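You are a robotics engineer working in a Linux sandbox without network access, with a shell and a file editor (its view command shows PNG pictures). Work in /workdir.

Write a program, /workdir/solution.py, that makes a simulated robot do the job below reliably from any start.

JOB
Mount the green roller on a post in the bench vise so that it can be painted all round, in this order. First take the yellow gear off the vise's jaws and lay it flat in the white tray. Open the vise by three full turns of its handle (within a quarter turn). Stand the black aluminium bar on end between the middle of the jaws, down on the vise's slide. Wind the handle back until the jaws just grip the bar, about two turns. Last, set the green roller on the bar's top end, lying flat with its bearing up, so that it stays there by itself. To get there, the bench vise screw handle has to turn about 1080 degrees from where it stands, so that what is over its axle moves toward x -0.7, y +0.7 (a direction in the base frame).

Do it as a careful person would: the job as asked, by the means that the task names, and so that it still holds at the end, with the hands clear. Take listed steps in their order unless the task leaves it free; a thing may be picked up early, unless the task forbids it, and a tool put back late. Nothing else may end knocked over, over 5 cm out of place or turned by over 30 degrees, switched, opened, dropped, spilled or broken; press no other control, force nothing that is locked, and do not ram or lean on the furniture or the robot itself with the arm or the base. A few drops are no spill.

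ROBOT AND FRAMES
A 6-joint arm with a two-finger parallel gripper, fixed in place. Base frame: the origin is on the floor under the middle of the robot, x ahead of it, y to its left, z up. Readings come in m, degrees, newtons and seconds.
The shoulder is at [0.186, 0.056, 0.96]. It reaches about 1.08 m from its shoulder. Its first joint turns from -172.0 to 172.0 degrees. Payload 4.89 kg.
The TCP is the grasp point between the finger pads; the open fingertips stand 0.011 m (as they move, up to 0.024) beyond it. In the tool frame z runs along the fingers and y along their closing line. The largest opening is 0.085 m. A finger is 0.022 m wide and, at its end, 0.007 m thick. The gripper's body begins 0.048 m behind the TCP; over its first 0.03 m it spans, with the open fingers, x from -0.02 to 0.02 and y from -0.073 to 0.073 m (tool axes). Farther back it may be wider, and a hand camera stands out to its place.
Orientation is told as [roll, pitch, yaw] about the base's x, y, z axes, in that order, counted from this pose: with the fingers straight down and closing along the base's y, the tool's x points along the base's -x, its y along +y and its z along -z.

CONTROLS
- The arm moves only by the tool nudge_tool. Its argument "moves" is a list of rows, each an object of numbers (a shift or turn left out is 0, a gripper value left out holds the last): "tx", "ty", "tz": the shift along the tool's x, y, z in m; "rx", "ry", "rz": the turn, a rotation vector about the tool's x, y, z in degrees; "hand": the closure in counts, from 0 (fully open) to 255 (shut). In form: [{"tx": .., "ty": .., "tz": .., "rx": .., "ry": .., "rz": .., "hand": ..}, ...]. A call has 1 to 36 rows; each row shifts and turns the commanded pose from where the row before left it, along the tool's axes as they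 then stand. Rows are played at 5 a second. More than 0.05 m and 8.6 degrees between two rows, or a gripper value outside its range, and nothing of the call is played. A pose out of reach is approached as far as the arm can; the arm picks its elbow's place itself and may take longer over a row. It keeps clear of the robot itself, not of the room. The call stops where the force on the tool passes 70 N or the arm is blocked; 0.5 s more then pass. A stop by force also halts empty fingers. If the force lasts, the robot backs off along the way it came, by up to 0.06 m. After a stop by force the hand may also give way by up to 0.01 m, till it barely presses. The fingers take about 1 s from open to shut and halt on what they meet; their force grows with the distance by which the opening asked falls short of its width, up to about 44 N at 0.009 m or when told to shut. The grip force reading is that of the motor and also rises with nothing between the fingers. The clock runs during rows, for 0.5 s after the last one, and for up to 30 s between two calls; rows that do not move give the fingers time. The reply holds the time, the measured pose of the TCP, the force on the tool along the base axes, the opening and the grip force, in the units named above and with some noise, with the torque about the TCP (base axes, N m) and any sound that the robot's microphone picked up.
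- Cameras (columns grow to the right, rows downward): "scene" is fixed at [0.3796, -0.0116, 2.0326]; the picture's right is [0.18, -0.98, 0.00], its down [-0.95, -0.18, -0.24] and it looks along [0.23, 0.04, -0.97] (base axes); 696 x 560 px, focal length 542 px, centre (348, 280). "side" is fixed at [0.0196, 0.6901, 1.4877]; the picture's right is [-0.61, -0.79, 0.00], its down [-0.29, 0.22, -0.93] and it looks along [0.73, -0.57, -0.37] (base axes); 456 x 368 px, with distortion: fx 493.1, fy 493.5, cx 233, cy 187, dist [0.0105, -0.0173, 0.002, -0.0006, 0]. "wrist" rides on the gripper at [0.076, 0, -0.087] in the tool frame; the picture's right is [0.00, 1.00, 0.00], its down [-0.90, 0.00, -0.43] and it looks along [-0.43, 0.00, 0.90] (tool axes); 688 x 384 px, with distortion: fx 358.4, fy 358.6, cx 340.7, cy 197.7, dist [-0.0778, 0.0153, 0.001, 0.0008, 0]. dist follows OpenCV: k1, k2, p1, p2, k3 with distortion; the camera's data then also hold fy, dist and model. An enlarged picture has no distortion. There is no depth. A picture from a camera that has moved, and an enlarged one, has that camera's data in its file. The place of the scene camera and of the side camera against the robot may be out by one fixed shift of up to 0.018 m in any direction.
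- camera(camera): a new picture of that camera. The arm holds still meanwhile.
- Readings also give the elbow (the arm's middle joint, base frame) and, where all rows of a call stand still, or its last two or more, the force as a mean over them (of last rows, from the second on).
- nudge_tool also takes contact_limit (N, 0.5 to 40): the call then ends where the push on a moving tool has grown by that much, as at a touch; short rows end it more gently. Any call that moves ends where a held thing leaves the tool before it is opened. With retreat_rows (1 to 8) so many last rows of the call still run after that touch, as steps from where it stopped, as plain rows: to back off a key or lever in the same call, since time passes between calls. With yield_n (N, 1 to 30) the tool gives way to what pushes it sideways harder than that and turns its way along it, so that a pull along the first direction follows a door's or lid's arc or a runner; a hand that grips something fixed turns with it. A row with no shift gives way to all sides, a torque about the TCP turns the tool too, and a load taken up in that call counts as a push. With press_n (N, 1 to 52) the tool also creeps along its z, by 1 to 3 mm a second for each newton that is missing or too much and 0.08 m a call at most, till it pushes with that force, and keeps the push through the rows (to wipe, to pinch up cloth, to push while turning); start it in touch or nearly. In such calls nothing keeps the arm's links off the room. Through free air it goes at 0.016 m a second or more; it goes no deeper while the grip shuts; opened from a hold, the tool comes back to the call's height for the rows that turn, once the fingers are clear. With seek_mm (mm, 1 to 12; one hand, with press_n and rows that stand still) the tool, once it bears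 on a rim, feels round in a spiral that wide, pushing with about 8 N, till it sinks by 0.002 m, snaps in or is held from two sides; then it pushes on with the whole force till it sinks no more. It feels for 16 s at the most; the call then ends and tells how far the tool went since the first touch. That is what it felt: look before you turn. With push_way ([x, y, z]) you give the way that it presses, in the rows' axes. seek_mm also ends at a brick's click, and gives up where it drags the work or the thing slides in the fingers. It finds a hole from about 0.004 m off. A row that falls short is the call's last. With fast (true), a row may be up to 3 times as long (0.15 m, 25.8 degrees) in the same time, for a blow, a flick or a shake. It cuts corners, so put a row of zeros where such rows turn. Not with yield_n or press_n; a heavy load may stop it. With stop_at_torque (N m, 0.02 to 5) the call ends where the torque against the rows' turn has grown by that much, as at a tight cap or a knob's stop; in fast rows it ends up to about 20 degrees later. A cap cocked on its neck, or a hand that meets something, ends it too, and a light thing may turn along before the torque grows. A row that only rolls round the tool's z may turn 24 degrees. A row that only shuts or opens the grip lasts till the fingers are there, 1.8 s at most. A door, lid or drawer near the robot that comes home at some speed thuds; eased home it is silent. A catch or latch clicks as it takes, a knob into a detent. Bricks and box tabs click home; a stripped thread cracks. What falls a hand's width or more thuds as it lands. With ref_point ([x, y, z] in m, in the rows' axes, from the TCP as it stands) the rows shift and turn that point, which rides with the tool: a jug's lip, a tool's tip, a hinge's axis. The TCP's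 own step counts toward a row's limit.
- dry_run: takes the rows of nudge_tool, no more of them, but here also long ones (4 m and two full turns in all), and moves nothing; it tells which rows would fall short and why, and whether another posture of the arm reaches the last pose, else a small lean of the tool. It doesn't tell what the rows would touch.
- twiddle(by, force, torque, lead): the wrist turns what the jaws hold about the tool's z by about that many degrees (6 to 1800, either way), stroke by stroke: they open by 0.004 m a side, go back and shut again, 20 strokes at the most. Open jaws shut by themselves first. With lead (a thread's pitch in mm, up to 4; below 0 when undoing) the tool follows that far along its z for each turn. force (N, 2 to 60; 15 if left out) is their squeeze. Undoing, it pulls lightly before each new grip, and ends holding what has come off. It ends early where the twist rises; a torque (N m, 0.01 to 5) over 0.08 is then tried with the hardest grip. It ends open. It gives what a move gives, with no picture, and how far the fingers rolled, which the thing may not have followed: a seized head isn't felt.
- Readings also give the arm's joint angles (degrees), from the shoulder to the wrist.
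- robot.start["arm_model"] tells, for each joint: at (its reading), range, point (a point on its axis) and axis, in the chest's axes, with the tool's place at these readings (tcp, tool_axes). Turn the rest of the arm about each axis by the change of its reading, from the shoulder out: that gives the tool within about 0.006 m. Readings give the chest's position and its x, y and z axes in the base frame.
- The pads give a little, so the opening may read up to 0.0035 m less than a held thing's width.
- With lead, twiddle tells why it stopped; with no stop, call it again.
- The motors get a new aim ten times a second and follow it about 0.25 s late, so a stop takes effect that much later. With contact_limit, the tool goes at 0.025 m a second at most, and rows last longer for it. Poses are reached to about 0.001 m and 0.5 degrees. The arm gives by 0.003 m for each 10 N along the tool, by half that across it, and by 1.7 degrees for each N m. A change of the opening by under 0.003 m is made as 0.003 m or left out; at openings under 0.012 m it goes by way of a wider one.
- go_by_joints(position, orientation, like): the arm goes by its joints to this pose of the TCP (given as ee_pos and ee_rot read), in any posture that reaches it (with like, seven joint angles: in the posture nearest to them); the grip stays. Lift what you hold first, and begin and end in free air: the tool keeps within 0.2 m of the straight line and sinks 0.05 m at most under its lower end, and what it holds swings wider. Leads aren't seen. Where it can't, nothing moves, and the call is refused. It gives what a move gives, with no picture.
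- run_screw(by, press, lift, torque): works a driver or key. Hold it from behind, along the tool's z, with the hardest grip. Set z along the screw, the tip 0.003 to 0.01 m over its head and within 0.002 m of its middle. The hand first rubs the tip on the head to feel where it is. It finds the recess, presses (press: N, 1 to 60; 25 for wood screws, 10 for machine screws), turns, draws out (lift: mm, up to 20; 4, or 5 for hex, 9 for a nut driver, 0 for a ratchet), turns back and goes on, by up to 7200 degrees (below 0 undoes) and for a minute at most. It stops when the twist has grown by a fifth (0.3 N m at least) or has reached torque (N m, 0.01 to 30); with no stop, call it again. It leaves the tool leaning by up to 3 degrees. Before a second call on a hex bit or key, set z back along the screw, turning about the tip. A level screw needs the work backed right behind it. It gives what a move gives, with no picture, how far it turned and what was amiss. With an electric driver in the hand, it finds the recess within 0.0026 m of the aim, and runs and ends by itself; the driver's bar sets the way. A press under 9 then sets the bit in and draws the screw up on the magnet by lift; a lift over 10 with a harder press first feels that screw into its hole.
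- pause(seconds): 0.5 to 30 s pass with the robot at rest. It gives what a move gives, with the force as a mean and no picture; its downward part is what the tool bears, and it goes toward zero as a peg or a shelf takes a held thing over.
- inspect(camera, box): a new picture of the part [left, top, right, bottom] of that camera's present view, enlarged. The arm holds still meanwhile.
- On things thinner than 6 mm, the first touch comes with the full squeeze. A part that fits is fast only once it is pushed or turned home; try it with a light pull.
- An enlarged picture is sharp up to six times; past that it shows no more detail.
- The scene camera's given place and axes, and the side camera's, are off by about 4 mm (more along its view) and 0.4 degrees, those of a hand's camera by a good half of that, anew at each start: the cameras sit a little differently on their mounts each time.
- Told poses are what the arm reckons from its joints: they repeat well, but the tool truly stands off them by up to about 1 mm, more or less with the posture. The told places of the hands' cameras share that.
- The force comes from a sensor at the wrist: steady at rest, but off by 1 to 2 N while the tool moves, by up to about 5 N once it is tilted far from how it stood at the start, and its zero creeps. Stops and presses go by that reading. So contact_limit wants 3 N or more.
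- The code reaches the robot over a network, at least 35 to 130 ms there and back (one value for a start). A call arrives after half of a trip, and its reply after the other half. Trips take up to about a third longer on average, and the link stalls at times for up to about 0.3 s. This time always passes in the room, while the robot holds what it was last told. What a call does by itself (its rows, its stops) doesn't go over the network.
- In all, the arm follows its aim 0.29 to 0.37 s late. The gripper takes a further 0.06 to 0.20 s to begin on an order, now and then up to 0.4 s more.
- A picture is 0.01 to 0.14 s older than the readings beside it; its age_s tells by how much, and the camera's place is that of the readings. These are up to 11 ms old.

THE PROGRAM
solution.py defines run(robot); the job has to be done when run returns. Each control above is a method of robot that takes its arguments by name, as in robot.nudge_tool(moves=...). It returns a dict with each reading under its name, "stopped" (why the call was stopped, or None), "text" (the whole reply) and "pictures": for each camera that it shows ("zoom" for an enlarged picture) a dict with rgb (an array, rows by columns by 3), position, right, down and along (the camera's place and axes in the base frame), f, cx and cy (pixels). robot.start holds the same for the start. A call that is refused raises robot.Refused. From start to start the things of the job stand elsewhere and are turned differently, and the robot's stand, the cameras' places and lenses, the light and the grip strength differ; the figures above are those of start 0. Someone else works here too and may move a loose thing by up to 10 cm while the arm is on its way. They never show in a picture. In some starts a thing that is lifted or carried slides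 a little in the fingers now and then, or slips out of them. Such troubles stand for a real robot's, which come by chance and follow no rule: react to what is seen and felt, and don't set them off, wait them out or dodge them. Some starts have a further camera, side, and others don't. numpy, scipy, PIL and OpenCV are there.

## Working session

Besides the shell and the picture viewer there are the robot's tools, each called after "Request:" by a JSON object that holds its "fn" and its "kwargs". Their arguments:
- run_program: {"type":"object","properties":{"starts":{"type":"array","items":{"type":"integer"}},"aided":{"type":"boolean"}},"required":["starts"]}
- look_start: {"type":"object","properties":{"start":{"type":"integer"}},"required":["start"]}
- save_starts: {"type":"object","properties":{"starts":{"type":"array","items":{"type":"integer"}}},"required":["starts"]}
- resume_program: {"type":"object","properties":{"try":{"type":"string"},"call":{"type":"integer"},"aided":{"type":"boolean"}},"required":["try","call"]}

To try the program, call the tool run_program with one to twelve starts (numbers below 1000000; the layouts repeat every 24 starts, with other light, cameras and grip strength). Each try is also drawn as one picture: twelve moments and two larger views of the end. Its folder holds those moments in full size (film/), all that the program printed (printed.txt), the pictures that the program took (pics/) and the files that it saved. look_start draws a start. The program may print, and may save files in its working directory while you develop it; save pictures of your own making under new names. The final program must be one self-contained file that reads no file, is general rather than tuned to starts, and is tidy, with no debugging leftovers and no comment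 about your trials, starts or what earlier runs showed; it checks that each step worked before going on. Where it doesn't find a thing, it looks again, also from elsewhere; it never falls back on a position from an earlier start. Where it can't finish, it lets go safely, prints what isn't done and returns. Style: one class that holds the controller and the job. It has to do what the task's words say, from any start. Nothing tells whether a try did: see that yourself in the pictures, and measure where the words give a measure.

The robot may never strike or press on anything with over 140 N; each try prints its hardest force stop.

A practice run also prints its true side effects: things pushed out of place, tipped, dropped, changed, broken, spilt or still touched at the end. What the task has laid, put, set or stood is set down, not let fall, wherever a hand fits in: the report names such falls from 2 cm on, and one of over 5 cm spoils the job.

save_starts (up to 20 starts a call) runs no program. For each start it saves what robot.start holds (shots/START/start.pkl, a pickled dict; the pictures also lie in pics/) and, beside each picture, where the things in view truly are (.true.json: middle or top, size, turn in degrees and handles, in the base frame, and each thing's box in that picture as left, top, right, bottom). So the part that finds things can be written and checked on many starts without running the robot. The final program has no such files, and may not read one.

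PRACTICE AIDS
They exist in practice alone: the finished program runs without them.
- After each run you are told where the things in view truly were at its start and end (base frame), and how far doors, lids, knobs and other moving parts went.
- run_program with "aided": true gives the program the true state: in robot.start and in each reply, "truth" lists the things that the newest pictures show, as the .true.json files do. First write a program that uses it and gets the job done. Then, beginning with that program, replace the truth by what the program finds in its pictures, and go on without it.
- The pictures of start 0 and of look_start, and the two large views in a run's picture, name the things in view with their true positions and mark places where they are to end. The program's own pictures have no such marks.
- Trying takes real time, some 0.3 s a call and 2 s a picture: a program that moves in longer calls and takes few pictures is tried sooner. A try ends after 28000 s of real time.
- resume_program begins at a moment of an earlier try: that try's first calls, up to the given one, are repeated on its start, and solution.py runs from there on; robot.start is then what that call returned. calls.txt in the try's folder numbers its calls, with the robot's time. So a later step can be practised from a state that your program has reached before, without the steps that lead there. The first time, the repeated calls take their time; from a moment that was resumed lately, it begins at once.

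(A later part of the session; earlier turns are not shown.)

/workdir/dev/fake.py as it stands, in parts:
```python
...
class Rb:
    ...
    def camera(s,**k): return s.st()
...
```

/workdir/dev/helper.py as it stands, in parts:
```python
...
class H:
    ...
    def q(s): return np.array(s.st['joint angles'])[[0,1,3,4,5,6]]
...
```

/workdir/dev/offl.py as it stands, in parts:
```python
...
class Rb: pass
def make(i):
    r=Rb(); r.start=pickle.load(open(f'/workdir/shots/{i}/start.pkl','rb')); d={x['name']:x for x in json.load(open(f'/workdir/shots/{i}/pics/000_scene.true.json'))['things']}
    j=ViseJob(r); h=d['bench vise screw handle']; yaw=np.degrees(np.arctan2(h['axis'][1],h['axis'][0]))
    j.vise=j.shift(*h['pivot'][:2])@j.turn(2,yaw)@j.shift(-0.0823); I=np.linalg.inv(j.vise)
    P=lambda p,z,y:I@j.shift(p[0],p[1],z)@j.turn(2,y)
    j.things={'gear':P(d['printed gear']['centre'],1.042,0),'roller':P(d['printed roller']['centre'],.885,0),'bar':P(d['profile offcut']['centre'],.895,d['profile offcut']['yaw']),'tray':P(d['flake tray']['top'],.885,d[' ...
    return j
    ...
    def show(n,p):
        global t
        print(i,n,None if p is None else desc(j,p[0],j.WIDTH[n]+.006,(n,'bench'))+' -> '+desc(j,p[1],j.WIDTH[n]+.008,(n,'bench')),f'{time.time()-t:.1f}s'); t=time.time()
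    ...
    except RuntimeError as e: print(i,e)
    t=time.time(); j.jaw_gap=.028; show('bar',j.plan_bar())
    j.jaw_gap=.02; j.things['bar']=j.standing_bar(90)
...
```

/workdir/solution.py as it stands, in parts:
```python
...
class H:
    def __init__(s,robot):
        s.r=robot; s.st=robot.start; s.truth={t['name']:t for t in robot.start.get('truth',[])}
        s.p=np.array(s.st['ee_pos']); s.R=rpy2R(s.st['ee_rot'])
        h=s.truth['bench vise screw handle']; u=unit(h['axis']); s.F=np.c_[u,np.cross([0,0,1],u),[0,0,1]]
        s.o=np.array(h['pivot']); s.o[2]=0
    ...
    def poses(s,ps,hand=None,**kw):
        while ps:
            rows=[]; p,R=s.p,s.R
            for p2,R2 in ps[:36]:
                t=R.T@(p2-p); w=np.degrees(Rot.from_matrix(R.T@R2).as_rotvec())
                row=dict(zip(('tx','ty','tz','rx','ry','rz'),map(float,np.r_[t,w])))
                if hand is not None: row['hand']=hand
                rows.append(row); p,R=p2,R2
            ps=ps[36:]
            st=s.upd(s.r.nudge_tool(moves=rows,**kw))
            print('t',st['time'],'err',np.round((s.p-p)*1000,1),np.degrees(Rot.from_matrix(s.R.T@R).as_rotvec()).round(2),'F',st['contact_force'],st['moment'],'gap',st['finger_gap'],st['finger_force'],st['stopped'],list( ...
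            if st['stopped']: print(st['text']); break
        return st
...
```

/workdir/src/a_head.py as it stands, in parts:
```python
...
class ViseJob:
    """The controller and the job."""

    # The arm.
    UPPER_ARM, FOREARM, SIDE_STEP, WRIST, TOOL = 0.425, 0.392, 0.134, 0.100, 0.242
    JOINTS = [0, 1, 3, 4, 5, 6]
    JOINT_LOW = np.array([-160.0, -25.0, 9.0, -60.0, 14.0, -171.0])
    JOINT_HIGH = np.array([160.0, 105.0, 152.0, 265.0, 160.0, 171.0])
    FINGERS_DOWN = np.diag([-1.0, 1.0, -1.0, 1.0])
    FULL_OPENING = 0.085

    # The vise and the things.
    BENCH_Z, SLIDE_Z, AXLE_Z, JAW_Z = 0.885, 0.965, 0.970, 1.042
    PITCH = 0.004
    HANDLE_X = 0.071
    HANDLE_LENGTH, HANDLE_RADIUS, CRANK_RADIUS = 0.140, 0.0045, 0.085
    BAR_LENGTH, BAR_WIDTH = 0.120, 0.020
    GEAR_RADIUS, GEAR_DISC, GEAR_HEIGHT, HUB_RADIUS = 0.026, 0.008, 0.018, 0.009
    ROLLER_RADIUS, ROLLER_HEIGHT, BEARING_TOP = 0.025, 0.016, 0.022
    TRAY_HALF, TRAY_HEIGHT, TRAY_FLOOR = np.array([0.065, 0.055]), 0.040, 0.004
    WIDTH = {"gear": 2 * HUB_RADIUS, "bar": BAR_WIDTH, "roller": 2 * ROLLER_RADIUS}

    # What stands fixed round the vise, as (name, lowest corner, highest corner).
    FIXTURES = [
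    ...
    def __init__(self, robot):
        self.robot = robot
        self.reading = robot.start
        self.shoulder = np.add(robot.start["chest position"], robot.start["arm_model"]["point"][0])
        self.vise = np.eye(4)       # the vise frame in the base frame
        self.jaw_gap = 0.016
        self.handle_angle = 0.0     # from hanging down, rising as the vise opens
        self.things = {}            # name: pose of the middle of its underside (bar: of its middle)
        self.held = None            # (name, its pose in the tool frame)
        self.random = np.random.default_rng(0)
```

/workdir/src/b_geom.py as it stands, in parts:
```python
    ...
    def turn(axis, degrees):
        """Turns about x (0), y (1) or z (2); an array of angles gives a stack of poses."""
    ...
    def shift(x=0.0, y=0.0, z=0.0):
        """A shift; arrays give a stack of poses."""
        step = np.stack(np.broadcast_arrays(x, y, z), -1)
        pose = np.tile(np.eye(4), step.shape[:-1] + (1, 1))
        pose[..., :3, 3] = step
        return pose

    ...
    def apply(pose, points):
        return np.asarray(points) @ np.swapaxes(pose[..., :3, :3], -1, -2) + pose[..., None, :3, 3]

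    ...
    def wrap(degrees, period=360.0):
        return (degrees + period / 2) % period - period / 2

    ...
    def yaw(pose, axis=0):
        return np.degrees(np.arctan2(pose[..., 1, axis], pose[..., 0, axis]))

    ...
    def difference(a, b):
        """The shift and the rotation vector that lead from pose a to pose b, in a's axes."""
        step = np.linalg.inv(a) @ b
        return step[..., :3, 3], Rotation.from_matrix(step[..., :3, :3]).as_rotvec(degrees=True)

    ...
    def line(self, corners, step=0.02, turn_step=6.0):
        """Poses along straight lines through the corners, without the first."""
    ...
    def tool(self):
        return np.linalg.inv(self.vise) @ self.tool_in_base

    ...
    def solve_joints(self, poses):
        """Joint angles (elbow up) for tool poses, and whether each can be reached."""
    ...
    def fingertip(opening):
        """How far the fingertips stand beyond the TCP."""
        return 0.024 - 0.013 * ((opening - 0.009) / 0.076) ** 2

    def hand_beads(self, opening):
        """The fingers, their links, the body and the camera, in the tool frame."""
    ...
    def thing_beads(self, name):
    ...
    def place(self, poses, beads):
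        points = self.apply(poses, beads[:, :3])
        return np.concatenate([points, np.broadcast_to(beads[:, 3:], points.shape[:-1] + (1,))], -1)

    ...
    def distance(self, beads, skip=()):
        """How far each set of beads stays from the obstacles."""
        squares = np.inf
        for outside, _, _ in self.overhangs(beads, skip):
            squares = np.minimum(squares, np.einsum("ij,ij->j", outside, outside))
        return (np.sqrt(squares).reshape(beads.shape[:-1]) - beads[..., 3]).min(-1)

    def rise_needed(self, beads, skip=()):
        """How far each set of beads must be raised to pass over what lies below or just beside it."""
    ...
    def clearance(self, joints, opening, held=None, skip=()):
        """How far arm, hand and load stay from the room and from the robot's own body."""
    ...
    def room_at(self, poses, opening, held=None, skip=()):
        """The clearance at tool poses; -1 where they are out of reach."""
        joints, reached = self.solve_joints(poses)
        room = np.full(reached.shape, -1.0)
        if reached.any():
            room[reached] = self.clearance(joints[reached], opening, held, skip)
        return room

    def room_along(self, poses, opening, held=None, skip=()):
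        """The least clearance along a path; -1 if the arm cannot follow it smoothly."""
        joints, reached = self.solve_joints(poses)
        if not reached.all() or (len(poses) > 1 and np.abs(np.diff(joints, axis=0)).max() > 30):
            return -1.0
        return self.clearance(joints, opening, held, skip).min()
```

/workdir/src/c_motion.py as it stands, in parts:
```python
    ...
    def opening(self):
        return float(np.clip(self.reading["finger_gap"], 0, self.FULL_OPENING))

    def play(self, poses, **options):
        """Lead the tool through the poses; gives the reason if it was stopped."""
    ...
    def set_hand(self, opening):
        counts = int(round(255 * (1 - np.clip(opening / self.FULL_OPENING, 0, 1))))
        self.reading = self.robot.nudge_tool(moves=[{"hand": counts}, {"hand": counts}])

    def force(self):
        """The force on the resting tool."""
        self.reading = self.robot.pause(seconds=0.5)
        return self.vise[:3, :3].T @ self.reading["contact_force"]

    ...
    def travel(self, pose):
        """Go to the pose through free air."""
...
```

```bash
cd /workdir && cat > src/d_plan.py <<'E'
    # ------------------------------------------------------------ grips and ways

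    def grip_opening(self, name, spare):
        return min(self.WIDTH[name] + 2 * spare, self.FULL_OPENING)

    def pinch(self, name, point, heading, tilt, roll=0.0):
        """Tool poses whose pads close round `point` with their lowest corner level with it."""
        tip, lean = self.fingertip(self.WIDTH[name]), np.radians(tilt)
        drop = tip * np.cos(lean) + 0.011 * np.abs(np.sin(lean))
        ahead = (tip - 0.005) * np.sin(lean) - 0.006 * np.clip(np.divide(tilt, 45), -1, 1) * np.cos(lean)
        return (self.shift(*np.moveaxis(point, -1, 0)) @ self.turn(2, heading) @ self.turn(0, roll)
                @ self.shift(-ahead, 0, drop) @ self.attitude(0, tilt))

    def viewpoint(self, pose, point, distance=0.23):
        """Tool poses, turned like `pose`, from which the hand's camera looks at the point."""
        view = pose.copy()
        view[..., :3, 3] = point - pose[..., :3, :3] @ (self.CAMERA_AT + distance * self.CAMERA_AIM)
        return view

    def carry_path(self, start, end, held, spin):
        """A low way for a load between two tool poses, on which it turns by `spin` about the vertical.

        The load goes along a straight line as seen from above, and no higher than it must.
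        """
        name, grip = held
        first, last = (start @ grip)[:3, 3], (end @ grip)[:3, 3]
        tip_over = self.difference(start, self.turn(2, -spin) @ end)[1]
        count = int(max(np.linalg.norm(last - first) / 0.02, (abs(spin) + np.linalg.norm(tip_over)) / 6)) + 3
        share = np.linspace(0, 1, count)[:, None]
        poses = np.tile(np.eye(4), (count, 1, 1))
        poses[:, :3, :3] = start[:3, :3] @ Rotation.from_rotvec(share * tip_over, degrees=True).as_matrix()
        poses = self.turn(2, share[:, 0] * spin) @ poses
        poses[:, :3, 3] = first + share * (last - first) - (poses @ grip)[:, :3, 3]
        beads = np.vstack([self.hand_beads(self.WIDTH[name]), self.place(grip, self.thing_beads(name))])
        height = poses[:, 2, 3] + self.rise_needed(self.place(poses, beads), (name,)) + 0.012
        steps = np.abs(np.arange(count) - np.arange(count)[:, None])
        poses[:, 2, 3] = (height - 0.018 * np.maximum(steps - 1, 0)).max(1)
        return poses

    def way(self, start, end, held):
        """The carry path that turns the short way round if it can, else the long way, or None."""
        spin = self.wrap(self.yaw(end, 1) - self.yaw(start, 1))
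        lift = self.shift(z=0.004)
        for spin in (spin, spin - np.copysign(360, spin))[:1 + (abs(spin) > 60)]:
            path = self.carry_path(start, end, held, spin)
            uprights = self.line([path[0], lift @ start], 0.008), self.line([path[-1], lift @ end], 0.008)
            if (self.room_along(path, self.WIDTH[held[0]], held) > 0.004
                    and min(self.room_along(part, self.WIDTH[held[0]], held) for part in uprights) > 0.0003):
                return path
        return None

    def rate(self, poses, name, spare):
        """The cost of standing at tool poses with the fingers round a thing: infinite if they cannot."""
        opening = self.grip_opening(name, spare)
        room = self.room_at(poses, opening, skip=(name, "bench"))
        fits = room > 0.001
        for lift, needed in ((0.0, 0.0), (0.015, 0.001), (0.035, 0.001)):
            fits[fits] = self.room_at(self.shift(z=lift) @ poses[fits], opening, skip=(name,)) > needed
        joints = self.solve_joints(poses)[0]
        to_limit = np.minimum(joints - self.JOINT_LOW, self.JOINT_HIGH - joints)
        cost = 4 * np.exp(-room.clip(0) / 0.004) + 2 * np.exp(-to_limit.clip(0) / 6).sum(-1)
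        return np.where(fits, cost, np.inf)

    def rate_grasps(self, poses, name):
        """The cost of grasps, with that of the look at the thing that goes before."""
        cost = self.rate(poses, name, 0.003)
        fits = np.isfinite(cost)
        views = self.viewpoint(poses[fits], self.things[name][:3, 3])
        fits[fits] = self.room_at(views, self.FULL_OPENING) > 0.010
        steepness = -(poses[:, 2, :3] @ self.CAMERA_AIM)
        return np.where(fits, cost + 3 * (1 - steepness), np.inf)

    def choose(self, name, costs, grasps, releases):
        """The cheapest grasp and release that have a way between them, or None."""
        wrist_travel = np.abs(self.solve_joints(grasps)[0] - self.solve_joints(releases)[0])[:, 3:].sum(1)
        for index in np.argsort(costs + wrist_travel / 120)[:min(150, np.isfinite(costs).sum())]:
            grasp, release = grasps[index], releases[index]
            if self.way(grasp, release, (name, np.linalg.inv(grasp) @ self.things[name])) is not None:
                return grasp, release
        return None

    def plan_disc(self, name, spots, spot_costs):
        """How to take the gear or the roller so that it can be laid flat at one of the spots."""
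        lift = np.array([0, 0, self.GEAR_DISC + 0.001 if name == "gear" else 0.002])
        headings = np.arange(0, 360, 7.5)
        options = []
        for tilt in (-46, -41, -35, -28, -20, -10, 0, 10, 20, 28, 35, 41, 46, 51, 56, 61):
            grasps = self.pinch(name, self.things[name][:3, 3] + lift, headings, tilt)
            releases = self.pinch(name, spots[:, None] + lift, headings, tilt).reshape(-1, 4, 4)
            take = self.rate_grasps(grasps, name)
            leave = self.rate(releases, name, 0.004) + np.repeat(spot_costs, len(headings))
            i, j = np.array(list(itertools.product(np.argsort(take)[:24:3], np.argsort(leave)[:6]))).T
            options.append((take[i] + leave[j] + abs(tilt) / 60, grasps[i], releases[j]))
        return self.choose(name, *map(np.concatenate, zip(*options)))

    def tray_spots(self):
        """Places for the gear on the tray's floor, and the cost of each for lying near a wall."""
        free = self.TRAY_HALF - self.GEAR_RADIUS - 0.012
        shares = np.array(list(itertools.product((-1, -0.5, 0, 0.5, 1), repeat=2)))
        spots = np.c_[shares * free, np.full(len(shares), self.TRAY_FLOOR)]
        return self.apply(self.things["tray"], spots), 1.5 * (shares ** 2).sum(1)

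    def bar_grasps(self, offsets, tilts, heights, rolls=(0,)):
        """Grasps of the lying bar, the bar's pose for each with x toward its far end, and their costs."""
        bar = self.things["bar"]
        end, facing, offset, tilt, height, roll = np.array(list(itertools.product(
            (0, 180), (0, 180), offsets, tilts, heights, rolls))).T
        lying = self.shift(*bar[:3, 3]) @ self.turn(2, self.yaw(bar) + end)
        points = (lying @ self.shift(-offset, 0, height - self.BAR_WIDTH / 2))[:, :3, 3]
        poses = self.pinch("bar", points, self.yaw(lying) + facing, tilt, roll)
        return poses, lying, self.rate_grasps(poses, "bar") + 200 * height + np.abs(roll) / 8

    def standing_bar(self, heading):
        """The bar's pose on the slide, its x axis down and its z axis toward `heading`."""
        middle = self.shift(self.jaw_gap / 2, 0, self.SLIDE_Z + self.BAR_LENGTH / 2)
        return middle @ self.turn(2, heading) @ self.turn(1, 90)

    def plan_bar(self):
        """How to take the lying bar by one end so that it can be stood between the jaws."""
        grasps, lying, take = self.bar_grasps((0.032, 0.042), np.arange(-50, 61, 10), (0.002, 0.006))
        options = []
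        for heading, across in ((90, 0), (270, 0), (0, 2), (180, 2)):
            releases = self.standing_bar(heading) @ np.linalg.inv(lying) @ grasps
            options.append((take + self.rate(releases, "bar", 0.006) + across, grasps, releases))
        return self.choose("bar", *map(np.concatenate, zip(*options)))

    def plan_bar_shift(self):
        """How to draw the bar out to an open part of the bench, from where it can be stood up."""
        bar = self.things["bar"]
        grasps, _, take = self.bar_grasps((0.0, 0.025, 0.048), (-30, -15, 0, 15, 30, 45), (0.003, 0.008, 0.012),
                                          (-20, -13, -7, 0, 7, 13, 20))
        goals = [self.shift(x, y, bar[2, 3]) @ self.turn(2, self.yaw(bar) + spin)
                 for x in (-0.30, -0.34, -0.38) for y in (0.0, -0.015) for spin in (0, -25, 25, -50, 50, -75, 75)]
        effort = [np.linalg.norm(move) / 0.1 + abs(spin[2]) / 40
                  for move, spin in (self.difference(bar, goal) for goal in goals)]
        for index in np.argsort(effort):
            goal = goals[index]
            if self.distance(self.place(goal, self.thing_beads("bar")), ("bar", "bench")) < 0.015:
                continue
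            self.things["bar"] = goal
            useful = self.plan_bar() is not None
            self.things["bar"] = bar
            releases = goal @ np.linalg.inv(bar) @ grasps
            for best in np.argsort(take)[:min(40, np.isfinite(take).sum()) * useful]:
                track = self.shift(z=0.004) @ self.line([grasps[best], releases[best]], 0.008)
                if (self.room_along(track, self.WIDTH["bar"], ("bar", np.linalg.inv(grasps[best]) @ bar)) > 0.0005
                        and np.isfinite(self.rate(releases[best:best + 1], "bar", 0.004)[0])):
                    return grasps[best], releases[best]
        return None

    def crank_poses(self, attitude, angles, jaw_gaps, back=0.0):
        """Tool poses that put the shut fingertips just through the plane in which the handle turns."""
        angles = np.radians(angles)
        tips = self.shift(jaw_gaps + self.HANDLE_X - 0.014 + back, self.CRANK_RADIUS * np.sin(angles),
                          self.AXLE_Z - self.CRANK_RADIUS * np.cos(angles))
        return tips @ attitude @ self.shift(z=-self.fingertip(0))

    def plan_crank(self):
        """The attitude, nearest to square on, in which the fingers can go all round the axle."""
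        options = [(np.hypot(heading, tilt - 76) + abs(roll) / 15,
                    self.attitude(180 + heading, tilt) @ self.turn(2, roll))
                   for heading in range(-48, 17, 8) for tilt in (84, 76, 68, 60, 52) for roll in (0, 90, -90, 180)]
        angles = np.arange(0, 361, 15)
        for _, attitude in sorted(options, key=lambda option: option[0]):
            rings = [self.crank_poses(attitude, angles, self.jaw_gap, back) for back in (0.0, 0.03, 0.06)]
            joints = self.solve_joints(np.array(rings))[0]
            if (joints[..., 4].min() > 19 and joints[..., 2].min() > 25
                    and min(self.room_along(ring, 0.0, skip=("handle",)) for ring in rings) > 0.005):
                return attitude
        raise RuntimeError("the hand cannot go round the handle's axle")

E
python3 - <<'E'
s=open('/workdir/src/a_head.py').read()
s=s.replace("    FULL_OPENING = 0.085\n","    FULL_OPENING = 0.085\n    CAMERA_AT, CAMERA_AIM = np.array([0.076, 0.0, -0.087]), np.array([-0.431, 0.0, 0.902])\n")
open('/workdir/src/a_head.py','w').write(s)
s=open('/workdir/dev/offl.py').read()
s=s.replace("j.jaw_gap=.028; show('bar',j.plan_bar())","""j.jaw_gap=.028; p=j.plan_bar(); show('bar',p)
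    if p is None:
        p=j.plan_bar_shift(); show('bar',p)
        if p is not None: print('   roll',p[0][2,1].round(2),'z',p[0][2,3].round(3),'to',(p[1]@np.linalg.inv(p[0])@j.things['bar'])[:3,3])""")
open('/workdir/dev/offl.py','w').write(s)
E
time python3 dev/offl.py
```

```text
0 gear h -180 t  35 q[-39   0 107 111  55  97] c  12 -> h  172 t  35 q[  7  73  20 124  73 154] c  11 0.7s
0 crank [-0.97   0.    -0.242] [-0.242  0.     0.97 ] [-62.  21. 126.  97.  22.  38.] 0.0s
0 bar h  153 t  20 q[  1  36  83 139  84 164] c  12 -> h  -90 t -70 q[ -9  11 133 209 124  14] c  12 0.2s
0 roller h  -30 t -10 q[ 7 68 21 98 89 -8] c  26 -> h  -90 t -10 q[-22   2  96 107  94  23] c  20 0.6s
1 gear h  -68 t -46 q[-83   7 116 167  79 -11] c  11 -> h  -38 t -46 q[-43  76  21 143  86  -4] c   8 1.1s
1 crank [-0.97   0.    -0.242] [-0.242  0.     0.97 ] [-109.   35.  100.   82.   24.   34.] 0.0s
1 bar None 0.1s
1 bar h  -42 t   0 q[-59  48  55 103  90 -17] c  24 -> h  -42 t   0 q[-56  50  52 102  90 -14] c  35 0.4s
   roll 0.0 z 0.912 to [-0.3    0.     0.895]
1 roller h  165 t  20 q[-50  65  29 111  79 147] c  34 -> h -180 t  20 q[-87  15  80  96  70  93] c  20 0.7s
2 gear h   22 t  35 q[   2   10   99  123  123 -114] c  11 -> h   75 t  35 q[  50   64   35  114  121 -119] c  12 1.7s
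2 crank [-0.97   0.    -0.242] [-0.242  0.     0.97 ] [-39.  43.  82.  57.  41.  16.] 0.0s
2 bar h  -13 t  30 q[ 28  47  57  83 112 -45] c  12 -> h  -90 t -60 q[-20   0 135 193  72 -11] c  11 0.2s
2 roller h  -53 t   0 q[ 31  44  64 107  90  -7] c  36 -> h  -98 t   0 q[-12  11  83  94  90  -4] c  19 0.7s
3 gear h -112 t -46 q[ 35   7 111 147 127  48] c  11 -> h  -22 t -46 q[ 53  74  24 143  80 -10] c   8 1.2s
3 crank [-0.97   0.    -0.242] [-0.242  0.     0.97 ] [-17.  25. 120.  96.  22.  38.] 0.0s
3 bar h   16 t  20 q[ 49  60  32  81 107 -55] c  40 -> h  -90 t -70 q[ 32  13 130 210 120  12] c  12 0.2s
3 roller h   90 t  28 q[  57   68   25  110  113 -127] c  16 -> h    8 t  28 q[ 30  18  75  81 116 -65] c  20 0.6s
4 gear h   22 t  20 q[ -63   33   62  108  105 -132] c  10 -> h   75 t  20 q[ -15   61   35  110  104 -136] c  18 1.8s
4 the hand cannot go round the handle's axle
4 bar h   99 t  30 q[-50  28 103 161  83 168] c  37 -> h  -90 t -60 q[-78  24 104 183  62 -18] c  11 0.2s
4 roller h   38 t  10 q[ -29   49   55  108   99 -112] c  28 -> h    0 t  10 q[ -65   38   45   86   99 -111] c  20 0.7s
5 gear h -120 t  41 q[-82  27  66  59  66  31] c  11 -> h  172 t  41 q[-41  76  16 128  69 153] c  11 0.9s
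5 crank [-0.97   0.    -0.242] [-0.242  0.     0.97 ] [-108.   25.  118.   93.   22.   37.] 0.0s
5 bar h  110 t  40 q[ -37   45   80  160  110 -154] c  43 -> h  -90 t -50 q[-63   1 124 172 110  18] c  11 0.2s
5 roller h  105 t  20 q[ -37   65   29  110  102 -144] c  12 -> h    8 t  20 q[-64  16  77  86 109 -70] c  20 0.7s
6 gear h   30 t  35 q[ -38   12   97  124  122 -117] c  11 -> h   82 t  35 q[   5   66   31  118  119 -128] c  14 1.3s
6 crank [-0.97   0.    -0.242] [-0.242  0.     0.97 ] [-79.  42.  85.  61.  37.  19.] 0.0s
6 bar h -165 t  30 q[-30  34  85 119  60  90] c  23 -> h  -90 t -60 q[-55   4 131 194  81  -5] c  11 0.2s
6 roller h  -53 t   0 q[-11  52  49 101  90  -4] c  35 -> h  -90 t   0 q[-51  14  80  93  90  -6] c  20 0.6s
7 gear h -180 t  35 q[ -1   8  97 105  55  89] c  11 -> h  172 t  35 q[ 46  73  18 121  70 149] c  15 0.9s
7 crank [-0.97   0.    -0.242] [-0.242  0.     0.97 ] [-21.  30. 110.  85.  25.  33.] 0.0s
7 bar h  -20 t  10 q[ 44  65  21  77  94 -25] c  50 -> h  -90 t -80 q[ 22  21 131 231 112   4] c  11 0.2s
7 roller h  -53 t -10 q[ 47  67  23 100  92   9] c  14 -> h  -90 t -10 q[ 14   7  90 107  92  14] c  20 0.7s
8 gear h -120 t  41 q[ 9 27 67 60 66 31] c  11 -> h -180 t  41 q[ 48  74  20 127  64 146] c   8 1.0s
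8 crank [-0.97   0.    -0.242] [-0.242  0.     0.97 ] [-17.  25. 121.  96.  22.  38.] 0.0s
8 bar None 0.1s
8 bar h -176 t  15 q[ 37  38  80 137  84 122] c   6 -> h -176 t  15 q[ 43  39  79 137  86 128] c  12 0.3s
   roll 0.22 z 0.913 to [-0.3    0.     0.895]
8 roller h -165 t  20 q[ 46  66  25 102  73 123] c  34 -> h  -98 t  20 q[16 20 69 70 82 22] c  20 0.6s
9 gear h   30 t  28 q[ -45   17   89  120  114 -124] c  11 -> h   82 t  28 q[  -3   63   34  116  111 -134] c  18 1.4s
9 crank [-0.97   0.    -0.242] [-0.242  0.     0.97 ] [-80.  50.  70.  53.  38.  19.] 0.0s
9 bar None 0.1s
9 bar h  170 t  30 q[-37  34  92 148  66 110] c  10 -> h  170 t  30 q[-38  28 102 152  65 109] c   3 0.3s
   roll 0.22 z 0.913 to [-0.34   0.     0.895]
9 roller h  -45 t   0 q[-16  53  47 100  90 -16] c  34 -> h  -83 t   0 q[-55  20  71  91  90 -18] c  19 0.6s
10 gear h  128 t  41 q[ 38  16  98 146  62 143] c  11 -> h  158 t  41 q[ 80  77  15 128  69 154] c   9 0.8s
10 crank [-0.97   0.    -0.242] [-0.242  0.     0.97 ] [21. 49. 72. 63. 28. 29.] 0.0s
10 bar None 0.1s
10 bar h -166 t  15 q[ 72  67  23 100  77 103] c  21 -> h -166 t  15 q[ 74  57  42 110  77 105] c  18 0.3s
   roll 0.12 z 0.914 to [-0.38   0.     0.895]
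10 roller h -180 t  28 q[ 73  66  28 109  66 121] c  42 -> h  172 t  28 q[37 26 67 93 62 89] c  20 0.6s
11 gear h  135 t  28 q[-58  18  87 121  67 125] c  11 -> h  165 t  28 q[-13  66  28 116  71 140] c  16 1.3s
11 crank [-0.961  0.135 -0.242] [-0.24   0.034  0.97 ] [-76.  48.  75.  65.  27.  29.] 0.0s
11 bar h  121 t  40 q[-32  33 103 174  79 166] c  12 -> h  -90 t -50 q[-53  13 111 174  84  -5] c  11 0.2s
11 roller h  -53 t -10 q[-15  59  37 107  89  -8] c  25 -> h  -90 t -10 q[-51  22  71 103  89  -5] c  20 0.7s
12 gear h   38 t  35 q[ -66    5  104  118  124 -107] c  11 -> h   98 t  35 q[ -33   66   31  122  116 -136] c  14 1.4s
12 crank [-0.97   0.    -0.242] [-0.242  0.     0.97 ] [-119.   27.  113.   78.   32.   24.] 0.0s
12 bar None 0.1s
12 bar h  -34 t  15 q[-58  37  72  95  96 -24] c  11 -> h  -34 t  15 q[-54  39  68  93  95 -19] c  38 0.4s
   roll 0.0 z 0.914 to [-0.3    0.     0.895]
12 roller h -142 t   0 q[-45  58  38  95  90  98] c  17 -> h -180 t   0 q[-82   4  91  95  90  98] c  20 0.7s
13 gear h -112 t  41 q[-33  25  69  58  68  27] c  11 -> h  172 t  41 q[  7  74  21 132  70 156] c  11 0.8s
13 crank [-0.97   0.    -0.242] [-0.242  0.     0.97 ] [-62.  21. 126.  97.  22.  38.] 0.0s
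13 bar h   40 t  30 q[ 12  52  50  92 119 -70] c  48 -> h  -90 t -60 q[-10   3 131 189 119  19] c  11 0.2s
13 roller h  -30 t -10 q[ 7 68 21 99 89 -8] c  26 -> h  -90 t -10 q[-22   2  96 107  94  23] c  20 0.7s
14 gear h   68 t  46 q[ -15    5  114  152  125 -138] c  11 -> h  112 t  46 q[  13   76   19  135  115 -154] c  10 1.1s
14 crank [-0.97   0.    -0.242] [-0.242  0.     0.97 ] [-66.  26. 116.  87.  25.  32.] 0.0s
14 bar None 0.9s
14 bar h  149 t  15 q[-10  35  83 132  84 157] c  18 -> h  149 t  15 q[ -7  33  86 133  85 160] c  28 0.4s
   roll 0.0 z 0.914 to [-0.34   0.     0.895]
14 roller h  -60 t -10 q[  4  64  29 102  93  19] c  15 -> h  -90 t -10 q[-29   4  94 107  93  16] c  20 0.7s
15 gear h -120 t  41 q[ 4 32 59 55 68 27] c  11 -> h  172 t  41 q[ 45  72  25 131  67 150] c  11 1.1s
15 crank [-0.97   0.    -0.242] [-0.242  0.     0.97 ] [-21.  30. 110.  85.  25.  33.] 0.0s
15 bar h   37 t  30 q[ 48  45  64 103 119 -78] c  51 -> h  -90 t -60 q[ 21   6 128 193 108  11] c  11 0.4s
15 roller h  -45 t -10 q[ 46  66  24 100  90   1] c  20 -> h  -90 t -10 q[ 14   7  90 107  92  14] c  20 0.7s
16 gear h  -83 t -46 q[-75   2 121 169  95   5] c  11 -> h  -22 t -46 q[-40  77  18 140  77 -13] c   2 0.8s
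16 crank [-0.97   0.    -0.242] [-0.242  0.     0.97 ] [-111.   31.  108.   83.   25.   32.] 0.0s
16 bar h   47 t  30 q[-45  45  66 112 120 -92] c  59 -> h  -90 t -60 q[-71   6 128 193 106  10] c  11 0.2s
16 roller h -180 t  20 q[-49  60  39 112  75 133] c  53 -> h -180 t  20 q[-86   9  88  98  70  94] c  20 0.7s
17 gear h  -75 t -46 q[-92  21  97 163  78 -12] c  11 -> h  -45 t -46 q[-54  77  18 141  84  -6] c   3 0.5s
17 crank [-0.961  0.135 -0.242] [-0.24   0.034  0.97 ] [-114.   49.   74.   76.   21.   41.] 0.0s
17 bar h   -6 t   0 q[-68  55  42  97  90 -62] c  23 -> h  -90 t -90 q[-88  39 106 235  92   0] c   5 0.2s
17 roller h  158 t  28 q[-61  69  26 117  73 145] c  30 -> h  165 t  28 q[-98  30  62  96  62  98] c  19 0.5s
18 gear h -120 t  41 q[-82  27  66  59  66  31] c  11 -> h  172 t  41 q[-41  76  16 128  69 153] c  11 0.8s
18 crank [-0.97   0.    -0.242] [-0.242  0.     0.97 ] [-108.   25.  118.   93.   22.   37.] 0.0s
18 bar h   43 t  30 q[-38  44  66 105 120 -80] c  52 -> h  -90 t -60 q[-61   6 128 191 115  15] c  11 0.2s
18 roller h  105 t  20 q[ -37   65   29  110  102 -144] c  12 -> h    8 t  20 q[-64  16  77  86 109 -70] c  20 0.6s
19 gear None 0.4s
19 crank [-0.918  0.129 -0.375] [-0.371  0.052  0.927] [-108.   51.   71.   99.   24.   65.] 0.0s
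19 bar None 0.1s
19 bar None 19.1s
19 roller h  142 t  46 q[-60  77  19 140  74 164] c  23 -> h  142 t  46 q[-96  29  76 133  52 131] c  17 0.4s
20 gear h -120 t -46 q[-47   9 106 132 133  66] c  11 -> h  -15 t -46 q[-34  76  20 140  76 -14] c   3 1.1s
20 crank [-0.927  0.    -0.375] [-0.375  0.     0.927] [-102.   18.  130.  122.   25.   61.] 0.0s
20 bar h   42 t  20 q[-32  59  35  89 109 -73] c  60 -> h  -90 t -70 q[-49  13 129 207 128  16] c  12 0.2s
20 roller h   98 t  28 q[ -30   71   20  109  112 -131] c  23 -> h    8 t  28 q[-55  18  74  78 115 -59] c  20 0.6s
21 gear h   60 t  41 q[ -64    9  106  141  123 -132] c  11 -> h  112 t  41 q[ -35   73   22  132  111 -154] c   9 0.9s
21 crank [-0.97   0.    -0.242] [-0.242  0.     0.97 ] [-111.   31.  108.   83.   25.   32.] 0.0s
21 bar h  -32 t  20 q[-53  57  35  74  97 -20] c  20 -> h  -90 t -70 q[-70  13 130 212 108   7] c  12 0.1s
21 roller h -165 t  20 q[-49  63  31 103  72 117] c  25 -> h -180 t  20 q[-86   9  88  98  70  94] c  20 0.6s
22 gear h -120 t -46 q[-47   9 106 132 133  66] c  11 -> h  -22 t -46 q[-34  79  15 139  82  -8] c   6 0.7s
22 crank [-0.927  0.    -0.375] [-0.375  0.     0.927] [-102.   18.  130.  122.   25.   61.] 0.0s
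22 bar h   16 t   0 q[-41  63  28  90  90 -57] c  20 -> h  -90 t -90 q[-48  31 126 246 132   0] c   5 0.2s
22 roller h    0 t -20 q[-39  66  27 109  78 -37] c  42 -> h    0 t -20 q[-74   2  97 104  71 -73] c  20 0.7s
23 gear h -120 t  41 q[-82  27  66  59  66  31] c  11 -> h  172 t  41 q[-41  76  16 128  69 153] c  11 0.8s
23 crank [-0.97   0.    -0.242] [-0.242  0.     0.97 ] [-108.   25.  118.   93.   22.   37.] 0.0s
23 bar h    8 t  10 q[-47  55  41  90  98 -55] c   6 -> h  -90 t -80 q[-59  21 131 230 121   6] c  11 0.1s
23 roller h  105 t  20 q[ -37   65   29  110  102 -144] c  12 -> h    8 t  20 q[-64  16  77  86 109 -70] c  20 0.5s
real	1m7.435s
user	1m7.736s
sys	0m0.183s
```

```bash
cd /workdir && cat > /tmp/d.py <<'E'
import sys; sys.argv=sys.argv[:1]; sys.path.insert(0,'/workdir/dev')
from offl import *
j=make(4)
for h in (0,-8,-16,-24,-32,-40):
  for t in (76,68,60,52,44):
    for roll in (0,90):
        A=j.attitude(180+h,t)@j.turn(2,roll)
        rings=np.array([j.crank_poses(A,np.arange(0,361,15),j.jaw_gap,b) for b in (0,.03,.06)]); q,ok=j.solve_joints(rings); c=j.clearance(q,0.,skip=('handle',))
        print(h,t,roll,q[...,2].min(1).round(),q[...,4].min().round(),ok.all(),(c.min(1)*1000).round(),c[0].argmin()*15)
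E
python3 /tmp/d.py
```

```text
0 76 0 [0. 0. 0.] 41.0 False [-17. -17.  -8.] 75
0 76 90 [0. 0. 0.] 41.0 False [-17. -17.  -8.] 60
0 68 0 [0. 0. 0.] 43.0 False [-17. -11.  -8.] 75
0 68 90 [0. 0. 0.] 43.0 False [-17. -16.  -8.] 60
0 60 0 [0. 0. 0.] 47.0 False [-17.  -8.  -8.] 75
0 60 90 [0. 0. 0.] 47.0 False [-17.  -9.  -8.] 60
0 52 0 [0. 0. 0.] 51.0 False [-15.  -8.  -8.] 75
0 52 90 [0. 0. 0.] 51.0 False [-11.  -8.  -8.] 30
0 44 0 [0. 0. 0.] 55.0 False [-9. -8. -7.] 75
0 44 90 [0. 0. 0.] 55.0 False [-12.  -8.  -5.] 0
-8 76 0 [0. 0. 0.] 35.0 False [-17.  -8.  -8.] 90
-8 76 90 [0. 0. 0.] 35.0 False [-17.  -8.  -8.] 90
-8 68 0 [0. 0. 0.] 38.0 False [-9. -8. -8.] 90
-8 68 90 [0. 0. 0.] 38.0 False [-9. -8. -8.] 90
-8 60 0 [0. 0. 0.] 42.0 False [-8. -8. -4.] 60
-8 60 90 [0. 0. 0.] 42.0 False [-8. -8. -4.] 105
-8 52 0 [0. 0. 0.] 47.0 False [-8. -8. -4.] 60
-8 52 90 [0. 0. 0.] 47.0 False [-6. -7. -4.] 105
-8 44 0 [0. 0. 0.] 52.0 False [-6. -3. -4.] 60
-8 44 90 [0. 0. 0.] 52.0 False [-12.  -4.  -4.] 0
-16 76 0 [0. 0. 0.] 29.0 False [-8. -8. -4.] 75
-16 76 90 [0. 0. 0.] 29.0 False [-7. -8. -4.] 105
-16 68 0 [0. 0. 0.] 32.0 False [-7. -2. -4.] 90
-16 68 90 [0. 0. 0.] 32.0 False [-0. -3. -4.] 135
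-16 60 0 [0. 0. 0.] 37.0 False [2. 7. 4.] 75
-16 60 90 [0. 0. 0.] 37.0 False [0. 7. 2.] 30
-16 52 0 [0. 0. 0.] 43.0 False [-1. 15. 13.] 45
-16 52 90 [0. 0. 0.] 43.0 False [-8. 15. 10.] 15
-16 44 0 [0. 0. 0.] 49.0 False [-7. 18. 20.] 45
-16 44 90 [0. 0. 0.] 49.0 False [-12.  11.  17.] 0
-24 76 0 [0. 0. 0.] 23.0 False [ 6. 21. 15.] 60
-24 76 90 [0. 0. 0.] 23.0 False [ 8. 22. 16.] 30
-24 68 0 [21.  0.  0.] 28.0 False [ 3. 24. 24.] 60
-24 68 90 [21.  0.  0.] 28.0 False [ 4. 24. 24.] 30
-24 60 0 [26. 10.  0.] 34.0 False [-2. 25. 24.] 45
-24 60 90 [26. 10.  0.] 34.0 False [-3. 25. 24.] 30
-24 52 0 [27. 15.  0.] 40.0 False [-7. 21. 25.] 45
-24 52 90 [27. 15.  0.] 40.0 False [-8. 19. 25.] 0
-24 44 0 [27. 15.  0.] 47.0 False [-8. 16. 25.] 30
-24 44 90 [27. 15.  0.] 47.0 False [-12.  10.  25.] 0
-32 76 0 [42. 33. 20.] 17.0 True [-2. 24. 24.] 60
-32 76 90 [42. 33. 20.] 17.0 True [ 4. 24. 24.] 45
-32 68 0 [46. 38. 28.] 24.0 True [-5. 24. 24.] 60
-32 68 90 [46. 38. 28.] 24.0 True [ 0. 24. 24.] 30
-32 60 0 [46. 39. 30.] 31.0 True [-7. 20. 24.] 45
-32 60 90 [46. 39. 30.] 31.0 True [-6. 22. 24.] 30
-32 52 0 [44. 37. 29.] 39.0 True [-10.  16.  24.] 60
-32 52 90 [44. 37. 29.] 39.0 True [-10.  16.  24.] 0
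-32 44 0 [42. 35. 27.] 46.0 True [-12.  11.  25.] 45
-32 44 90 [42. 35. 27.] 46.0 False [-12.   9.  25.] 0
-40 76 0 [62. 56. 49.] 14.0 True [-10.  20.  24.] 75
-40 76 90 [62. 56. 49.] 14.0 True [-2. 23. 24.] 45
-40 68 0 [61. 55. 49.] 22.0 True [-12.  17.  24.] 60
-40 68 90 [61. 55. 49.] 22.0 False [-4. 22. 24.] 30
-40 60 0 [58. 53. 47.] 30.0 True [-12.  13.  24.] 60
-40 60 90 [58. 53. 47.] 30.0 False [-8. 17. 24.] 15
-40 52 0 [56. 50. 45.] 38.0 True [-12.   8.  24.] 60
-40 52 90 [56. 50. 45.] 38.0 False [-12.  13.  24.] 15
-40 44 0 [52. 47. 41.] 46.0 True [-12.   2.  25.] 45
-40 44 90 [52. 47. 41.] 46.0 False [-12.   6.  25.] 0
```

```bash
cd /workdir && python3 - <<'E'
s=open('src/d_plan.py').read()
s=s.replace('''        tips = self.shift(jaw_gaps + self.HANDLE_X - 0.014 + back, self.CRANK_RADIUS * np.sin(angles),
                          self.AXLE_Z - self.CRANK_RADIUS * np.cos(angles))
        return tips @ attitude @ self.shift(z=-self.fingertip(0))
''','''        crossing = self.shift(jaw_gaps + self.HANDLE_X + back, self.CRANK_RADIUS * np.sin(angles),
                              self.AXLE_Z - self.CRANK_RADIUS * np.cos(angles))
        return crossing @ attitude @ self.shift(z=0.013 / abs(attitude[0, 2]) - self.fingertip(0))
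''')
open('src/d_plan.py','w').write(s)
E
sed -i 's/0.140, 0.0045, 0.085/0.140, 0.0045, 0.090/' src/a_head.py; python3 /tmp/d.py | grep True
```

```text
-32 76 0 [39. 28. 10.] 17.0 True [ 2. 24. 24.] 60
-32 76 90 [39. 28. 10.] 17.0 True [13. 24. 24.] 30
-32 68 0 [42. 34. 22.] 24.0 True [-2. 24. 24.] 60
-32 68 90 [42. 34. 22.] 24.0 True [ 5. 24. 24.] 30
-32 60 0 [42. 35. 25.] 31.0 True [-5. 24. 24.] 60
-32 60 90 [42. 35. 25.] 31.0 True [-2. 24. 24.] 30
-32 52 0 [41. 34. 24.] 38.0 True [-9. 19. 24.] 45
-32 52 90 [41. 34. 24.] 38.0 True [-9. 20. 24.] 0
-32 44 0 [39. 32. 22.] 46.0 True [-12.   6.  25.] 45
-40 76 0 [59. 52. 45.] 14.0 True [-9. 21. 24.] 75
-40 68 0 [57. 52. 45.] 22.0 True [-12.  18.  24.] 60
-40 60 0 [55. 50. 43.] 30.0 True [-12.  14.  24.] 60
-40 52 0 [52. 47. 41.] 38.0 True [-12.   9.  24.] 60
-40 44 0 [49. 44. 37.] 46.0 True [-12.   3.  25.] 45
```

```bash
cd /workdir && python3 - <<'E'
s=open('src/d_plan.py').read()
s=s.replace("(0.0, 0.03, 0.06)","(0.0, 0.02, 0.04)").replace("min() > 19 and joints[..., 2].min() > 25","min() > 16.5 and joints[..., 2].min() > 18")
open('src/d_plan.py','w').write(s)
E
cat > dev/job_aided.py <<'E'
    def log(self, *a):
        r = self.reading
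        print(f"[{r['time']:.1f}]", *a, '| F', (self.vise[:3,:3].T @ r['contact_force']).round(1), 'gap', r['finger_gap'], r['finger_force'], r['stopped'])

    def truth(self, camera='scene'):
        d = {t['name']: t for t in self.robot.camera(camera=camera)['truth']}
        self.T = getattr(self, 'T', {}); self.T.update(d)
        return d

    def tell(self, tag, names=('printed gear','profile offcut','printed roller','flake tray','bench vise screw handle')):
        d = self.truth('wrist'); d.update(self.truth('scene')); I = np.linalg.inv(self.vise); out = []
        for n in names:
            if n in d:
                t = d[n]; p = np.array([t.get('centre', t.get('top'))])
                s = f"{n.split()[-1]} {self.apply(I, p)[0].round(4)} yaw {self.wrap(t.get('yaw',0)-self.yaw(self.vise)):.0f} tilt {t.get('tilt')} {t.get('now','')}"
                if self.held and self.held[0] in n.replace('offcut','bar'):
                    s += f" INHAND {self.apply(np.linalg.inv(self.tool_in_base), p)[0].round(4)} {t.get('foot_top_z')}"
                out.append(s)
        print('   TRUTH', tag, ' | '.join(out))

    def measure(self, name):
        self.tell('measure '+name); d = self.T; I = np.linalg.inv(self.vise)
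        P = lambda p, z, y: I @ self.shift(p[0], p[1], z) @ self.turn(2, y)
        for n, k in (('gear','printed gear'),('roller','printed roller')):
            self.things[n] = P(d[k]['centre'], d[k]['foot_top_z'][0], 0)
        b = d['profile offcut']
        if b['centre'][2] < 0.92: self.things['bar'] = P(b['centre'], b['centre'][2], b['yaw'])
        self.things['tray'] = P(d['flake tray']['top'], .885, d['flake tray']['yaw']+90)

    def survey(self):
        self.T = {t['name']: t for t in self.robot.start['truth']}
        self.truth('scene')
        h = self.T['bench vise screw handle']; yaw = np.degrees(np.arctan2(h['axis'][1], h['axis'][0]))
        self.vise = self.shift(*h['pivot'][:2]) @ self.turn(2, yaw) @ self.shift(-0.0823)
        self.measure('all')

    def widest(self, pose, name):
        for spare in (0.012, 0.008, 0.005):
            opening = self.grip_opening(name, spare)
            if self.room_along(self.shift(z=np.array([0.002, 0.015, 0.035])) @ pose, opening, skip=(name,)) > 0.002:
                return opening
        return self.grip_opening(name, 0.003)

    def take(self, name, plan):
        for _ in range(6):
            grasp, release = plan()
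            believed = self.things[name]
            self.set_hand(self.FULL_OPENING)
            self.travel(self.viewpoint(grasp, believed[:3, 3])); self.log('at view')
            self.measure(name)
            move, spin = self.difference(believed, self.things[name])
            if np.linalg.norm(move) > 0.004 or np.linalg.norm(spin) > 4:
                print('MOVED', name, move, spin); continue
            grasp = self.things[name] @ np.linalg.inv(believed) @ grasp
            self.set_hand(self.widest(grasp, name))
            self.move(self.shift(z=0.035) @ grasp); self.log('above'); self.tell('above')
            stopped = self.move(grasp, step=0.005, contact_limit=8); self.log('down', self.difference(grasp, self.tool))
            if not stopped:
                self.set_hand(0); self.log('shut', self.difference(grasp, self.tool))
                if abs(self.opening - self.WIDTH[name]) < 0.005:
                    self.held = (name, np.linalg.inv(grasp) @ self.things[name])
                    self.tell('gripped')
                    return grasp, release
                self.set_hand(self.widest(grasp, name))
            self.move(self.shift(z=0.04) @ grasp)
        raise RuntimeError('no grip')

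    def transfer(self, name, plan, slide=False):
        for _ in range(4):
            grasp, release = self.take(name, plan)
            if slide:
                path = self.shift(z=0.004) @ self.line([grasp, release], 0.008)
            else:
                path = self.way(grasp, release, self.held)
            stopped = self.move(path[0], step=0.012); self.log('lifted'); self.tell('lifted')
            if not stopped:
                stopped = self.play(path[1:]); self.log('carried'); self.tell('carried')
            if not stopped:
                if self.tool[2,3] > release[2,3] + 0.008:
                    stopped = self.move(self.shift(z=0.006) @ release, step=0.005, contact_limit=5); self.log('near', self.difference(release, self.tool))
                if not stopped:
                    stopped = self.move(self.shift(z=-0.006) @ release, step=0.0008, contact_limit=3.5); self.log('touch', self.tool[:3,3]-release[:3,3])
                self.tell('touch')
            if self.opening < self.WIDTH[name] - 0.006:
                print('LOST', self.reading['text']); self.held = None; self.robot.pause(seconds=2); self.tell('lost')
                self.move(self.shift(z=0.03) @ self.tool); self.measure(name); continue
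            self.things[name] = self.tool @ self.held[1]; self.held = None
            self.set_hand(self.widest(self.tool, name)); self.log('opened'); self.tell('opened')
            self.move(self.shift(z=0.04) @ self.tool, step=0.01); self.log('left'); self.tell('left')
            return

    def wind(self, attitude, angles, **options):
        gaps = 0.016 + self.PITCH * angles / 360
        return self.play(self.crank_poses(attitude, angles, gaps), **options)

    def run(self):
        np.set_printoptions(precision=4, suppress=True, linewidth=200)
        self.survey()
        self.transfer('gear', lambda: self.plan_disc('gear', *self.tray_spots()))
        A = self.plan_crank()
        self.set_hand(0)
        self.travel(self.crank_poses(A, -25, 0.016, 0.04)); self.log('crank ready'); self.tell('ready')
        self.move(self.crank_poses(A, -25, 0.016), step=0.005, contact_limit=8); self.log('crank in')
        self.wind(A, np.linspace(-25, 1068, 108)[1:]); self.log('opened vise'); self.jaw_gap = 0.028
        self.move(self.crank_poses(A, 1062, 0.028), self.crank_poses(A, 1062, 0.028, 0.04)); self.tell('vise open')
        if self.plan_bar() is None:
            self.transfer('bar', self.plan_bar_shift, True); self.measure('bar')
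        self.transfer('bar', self.plan_bar)
        self.set_hand(0)
        self.travel(self.crank_poses(A, 1105, 0.028, 0.04)); self.log('crank ready'); self.tell('ready')
        self.move(self.crank_poses(A, 1105, 0.028), step=0.005, contact_limit=8); self.log('crank in')
        a = 1105
        for b in (900, 720, 560, 430):
            self.wind(A, np.linspace(a, b, 20)[1:]); a = b; self.log('wound', a); self.tell('w', ('profile offcut','bench vise screw handle'))
        for k in range(25):
            self.wind(A, np.array([a-3., a-6, a-6, a-6])); a -= 6; self.log('wound', a, self.difference(self.crank_poses(A, a, .016+.004*a/360), self.tool)[0]); self.tell('w', ('profile offcut','bench vise screw handle'))
            if np.linalg.norm(self.reading['contact_force']) > 20: break
        self.jaw_gap = 0.020; self.handle_angle = a - 12
        self.move(self.crank_poses(A, a+12, 0.020), self.crank_poses(A, a+12, 0.020, 0.04)); self.tell('vise shut')
        self.things['bar'] = self.standing_bar(90)
        self.transfer('roller', lambda: self.plan_disc('roller', np.array([[0.01, 0, 1.085]]), np.zeros(1)))
        self.move(self.shift(z=0.04) @ self.tool)
        self.robot.pause(seconds=2); self.tell('end')


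def run(robot):
    ViseJob(robot).run()
E
cat src/a_head.py src/b_geom.py src/c_motion.py src/d_plan.py dev/job_aided.py > solution.py; python3 -c "import solution"
```

```text
(no output)
```

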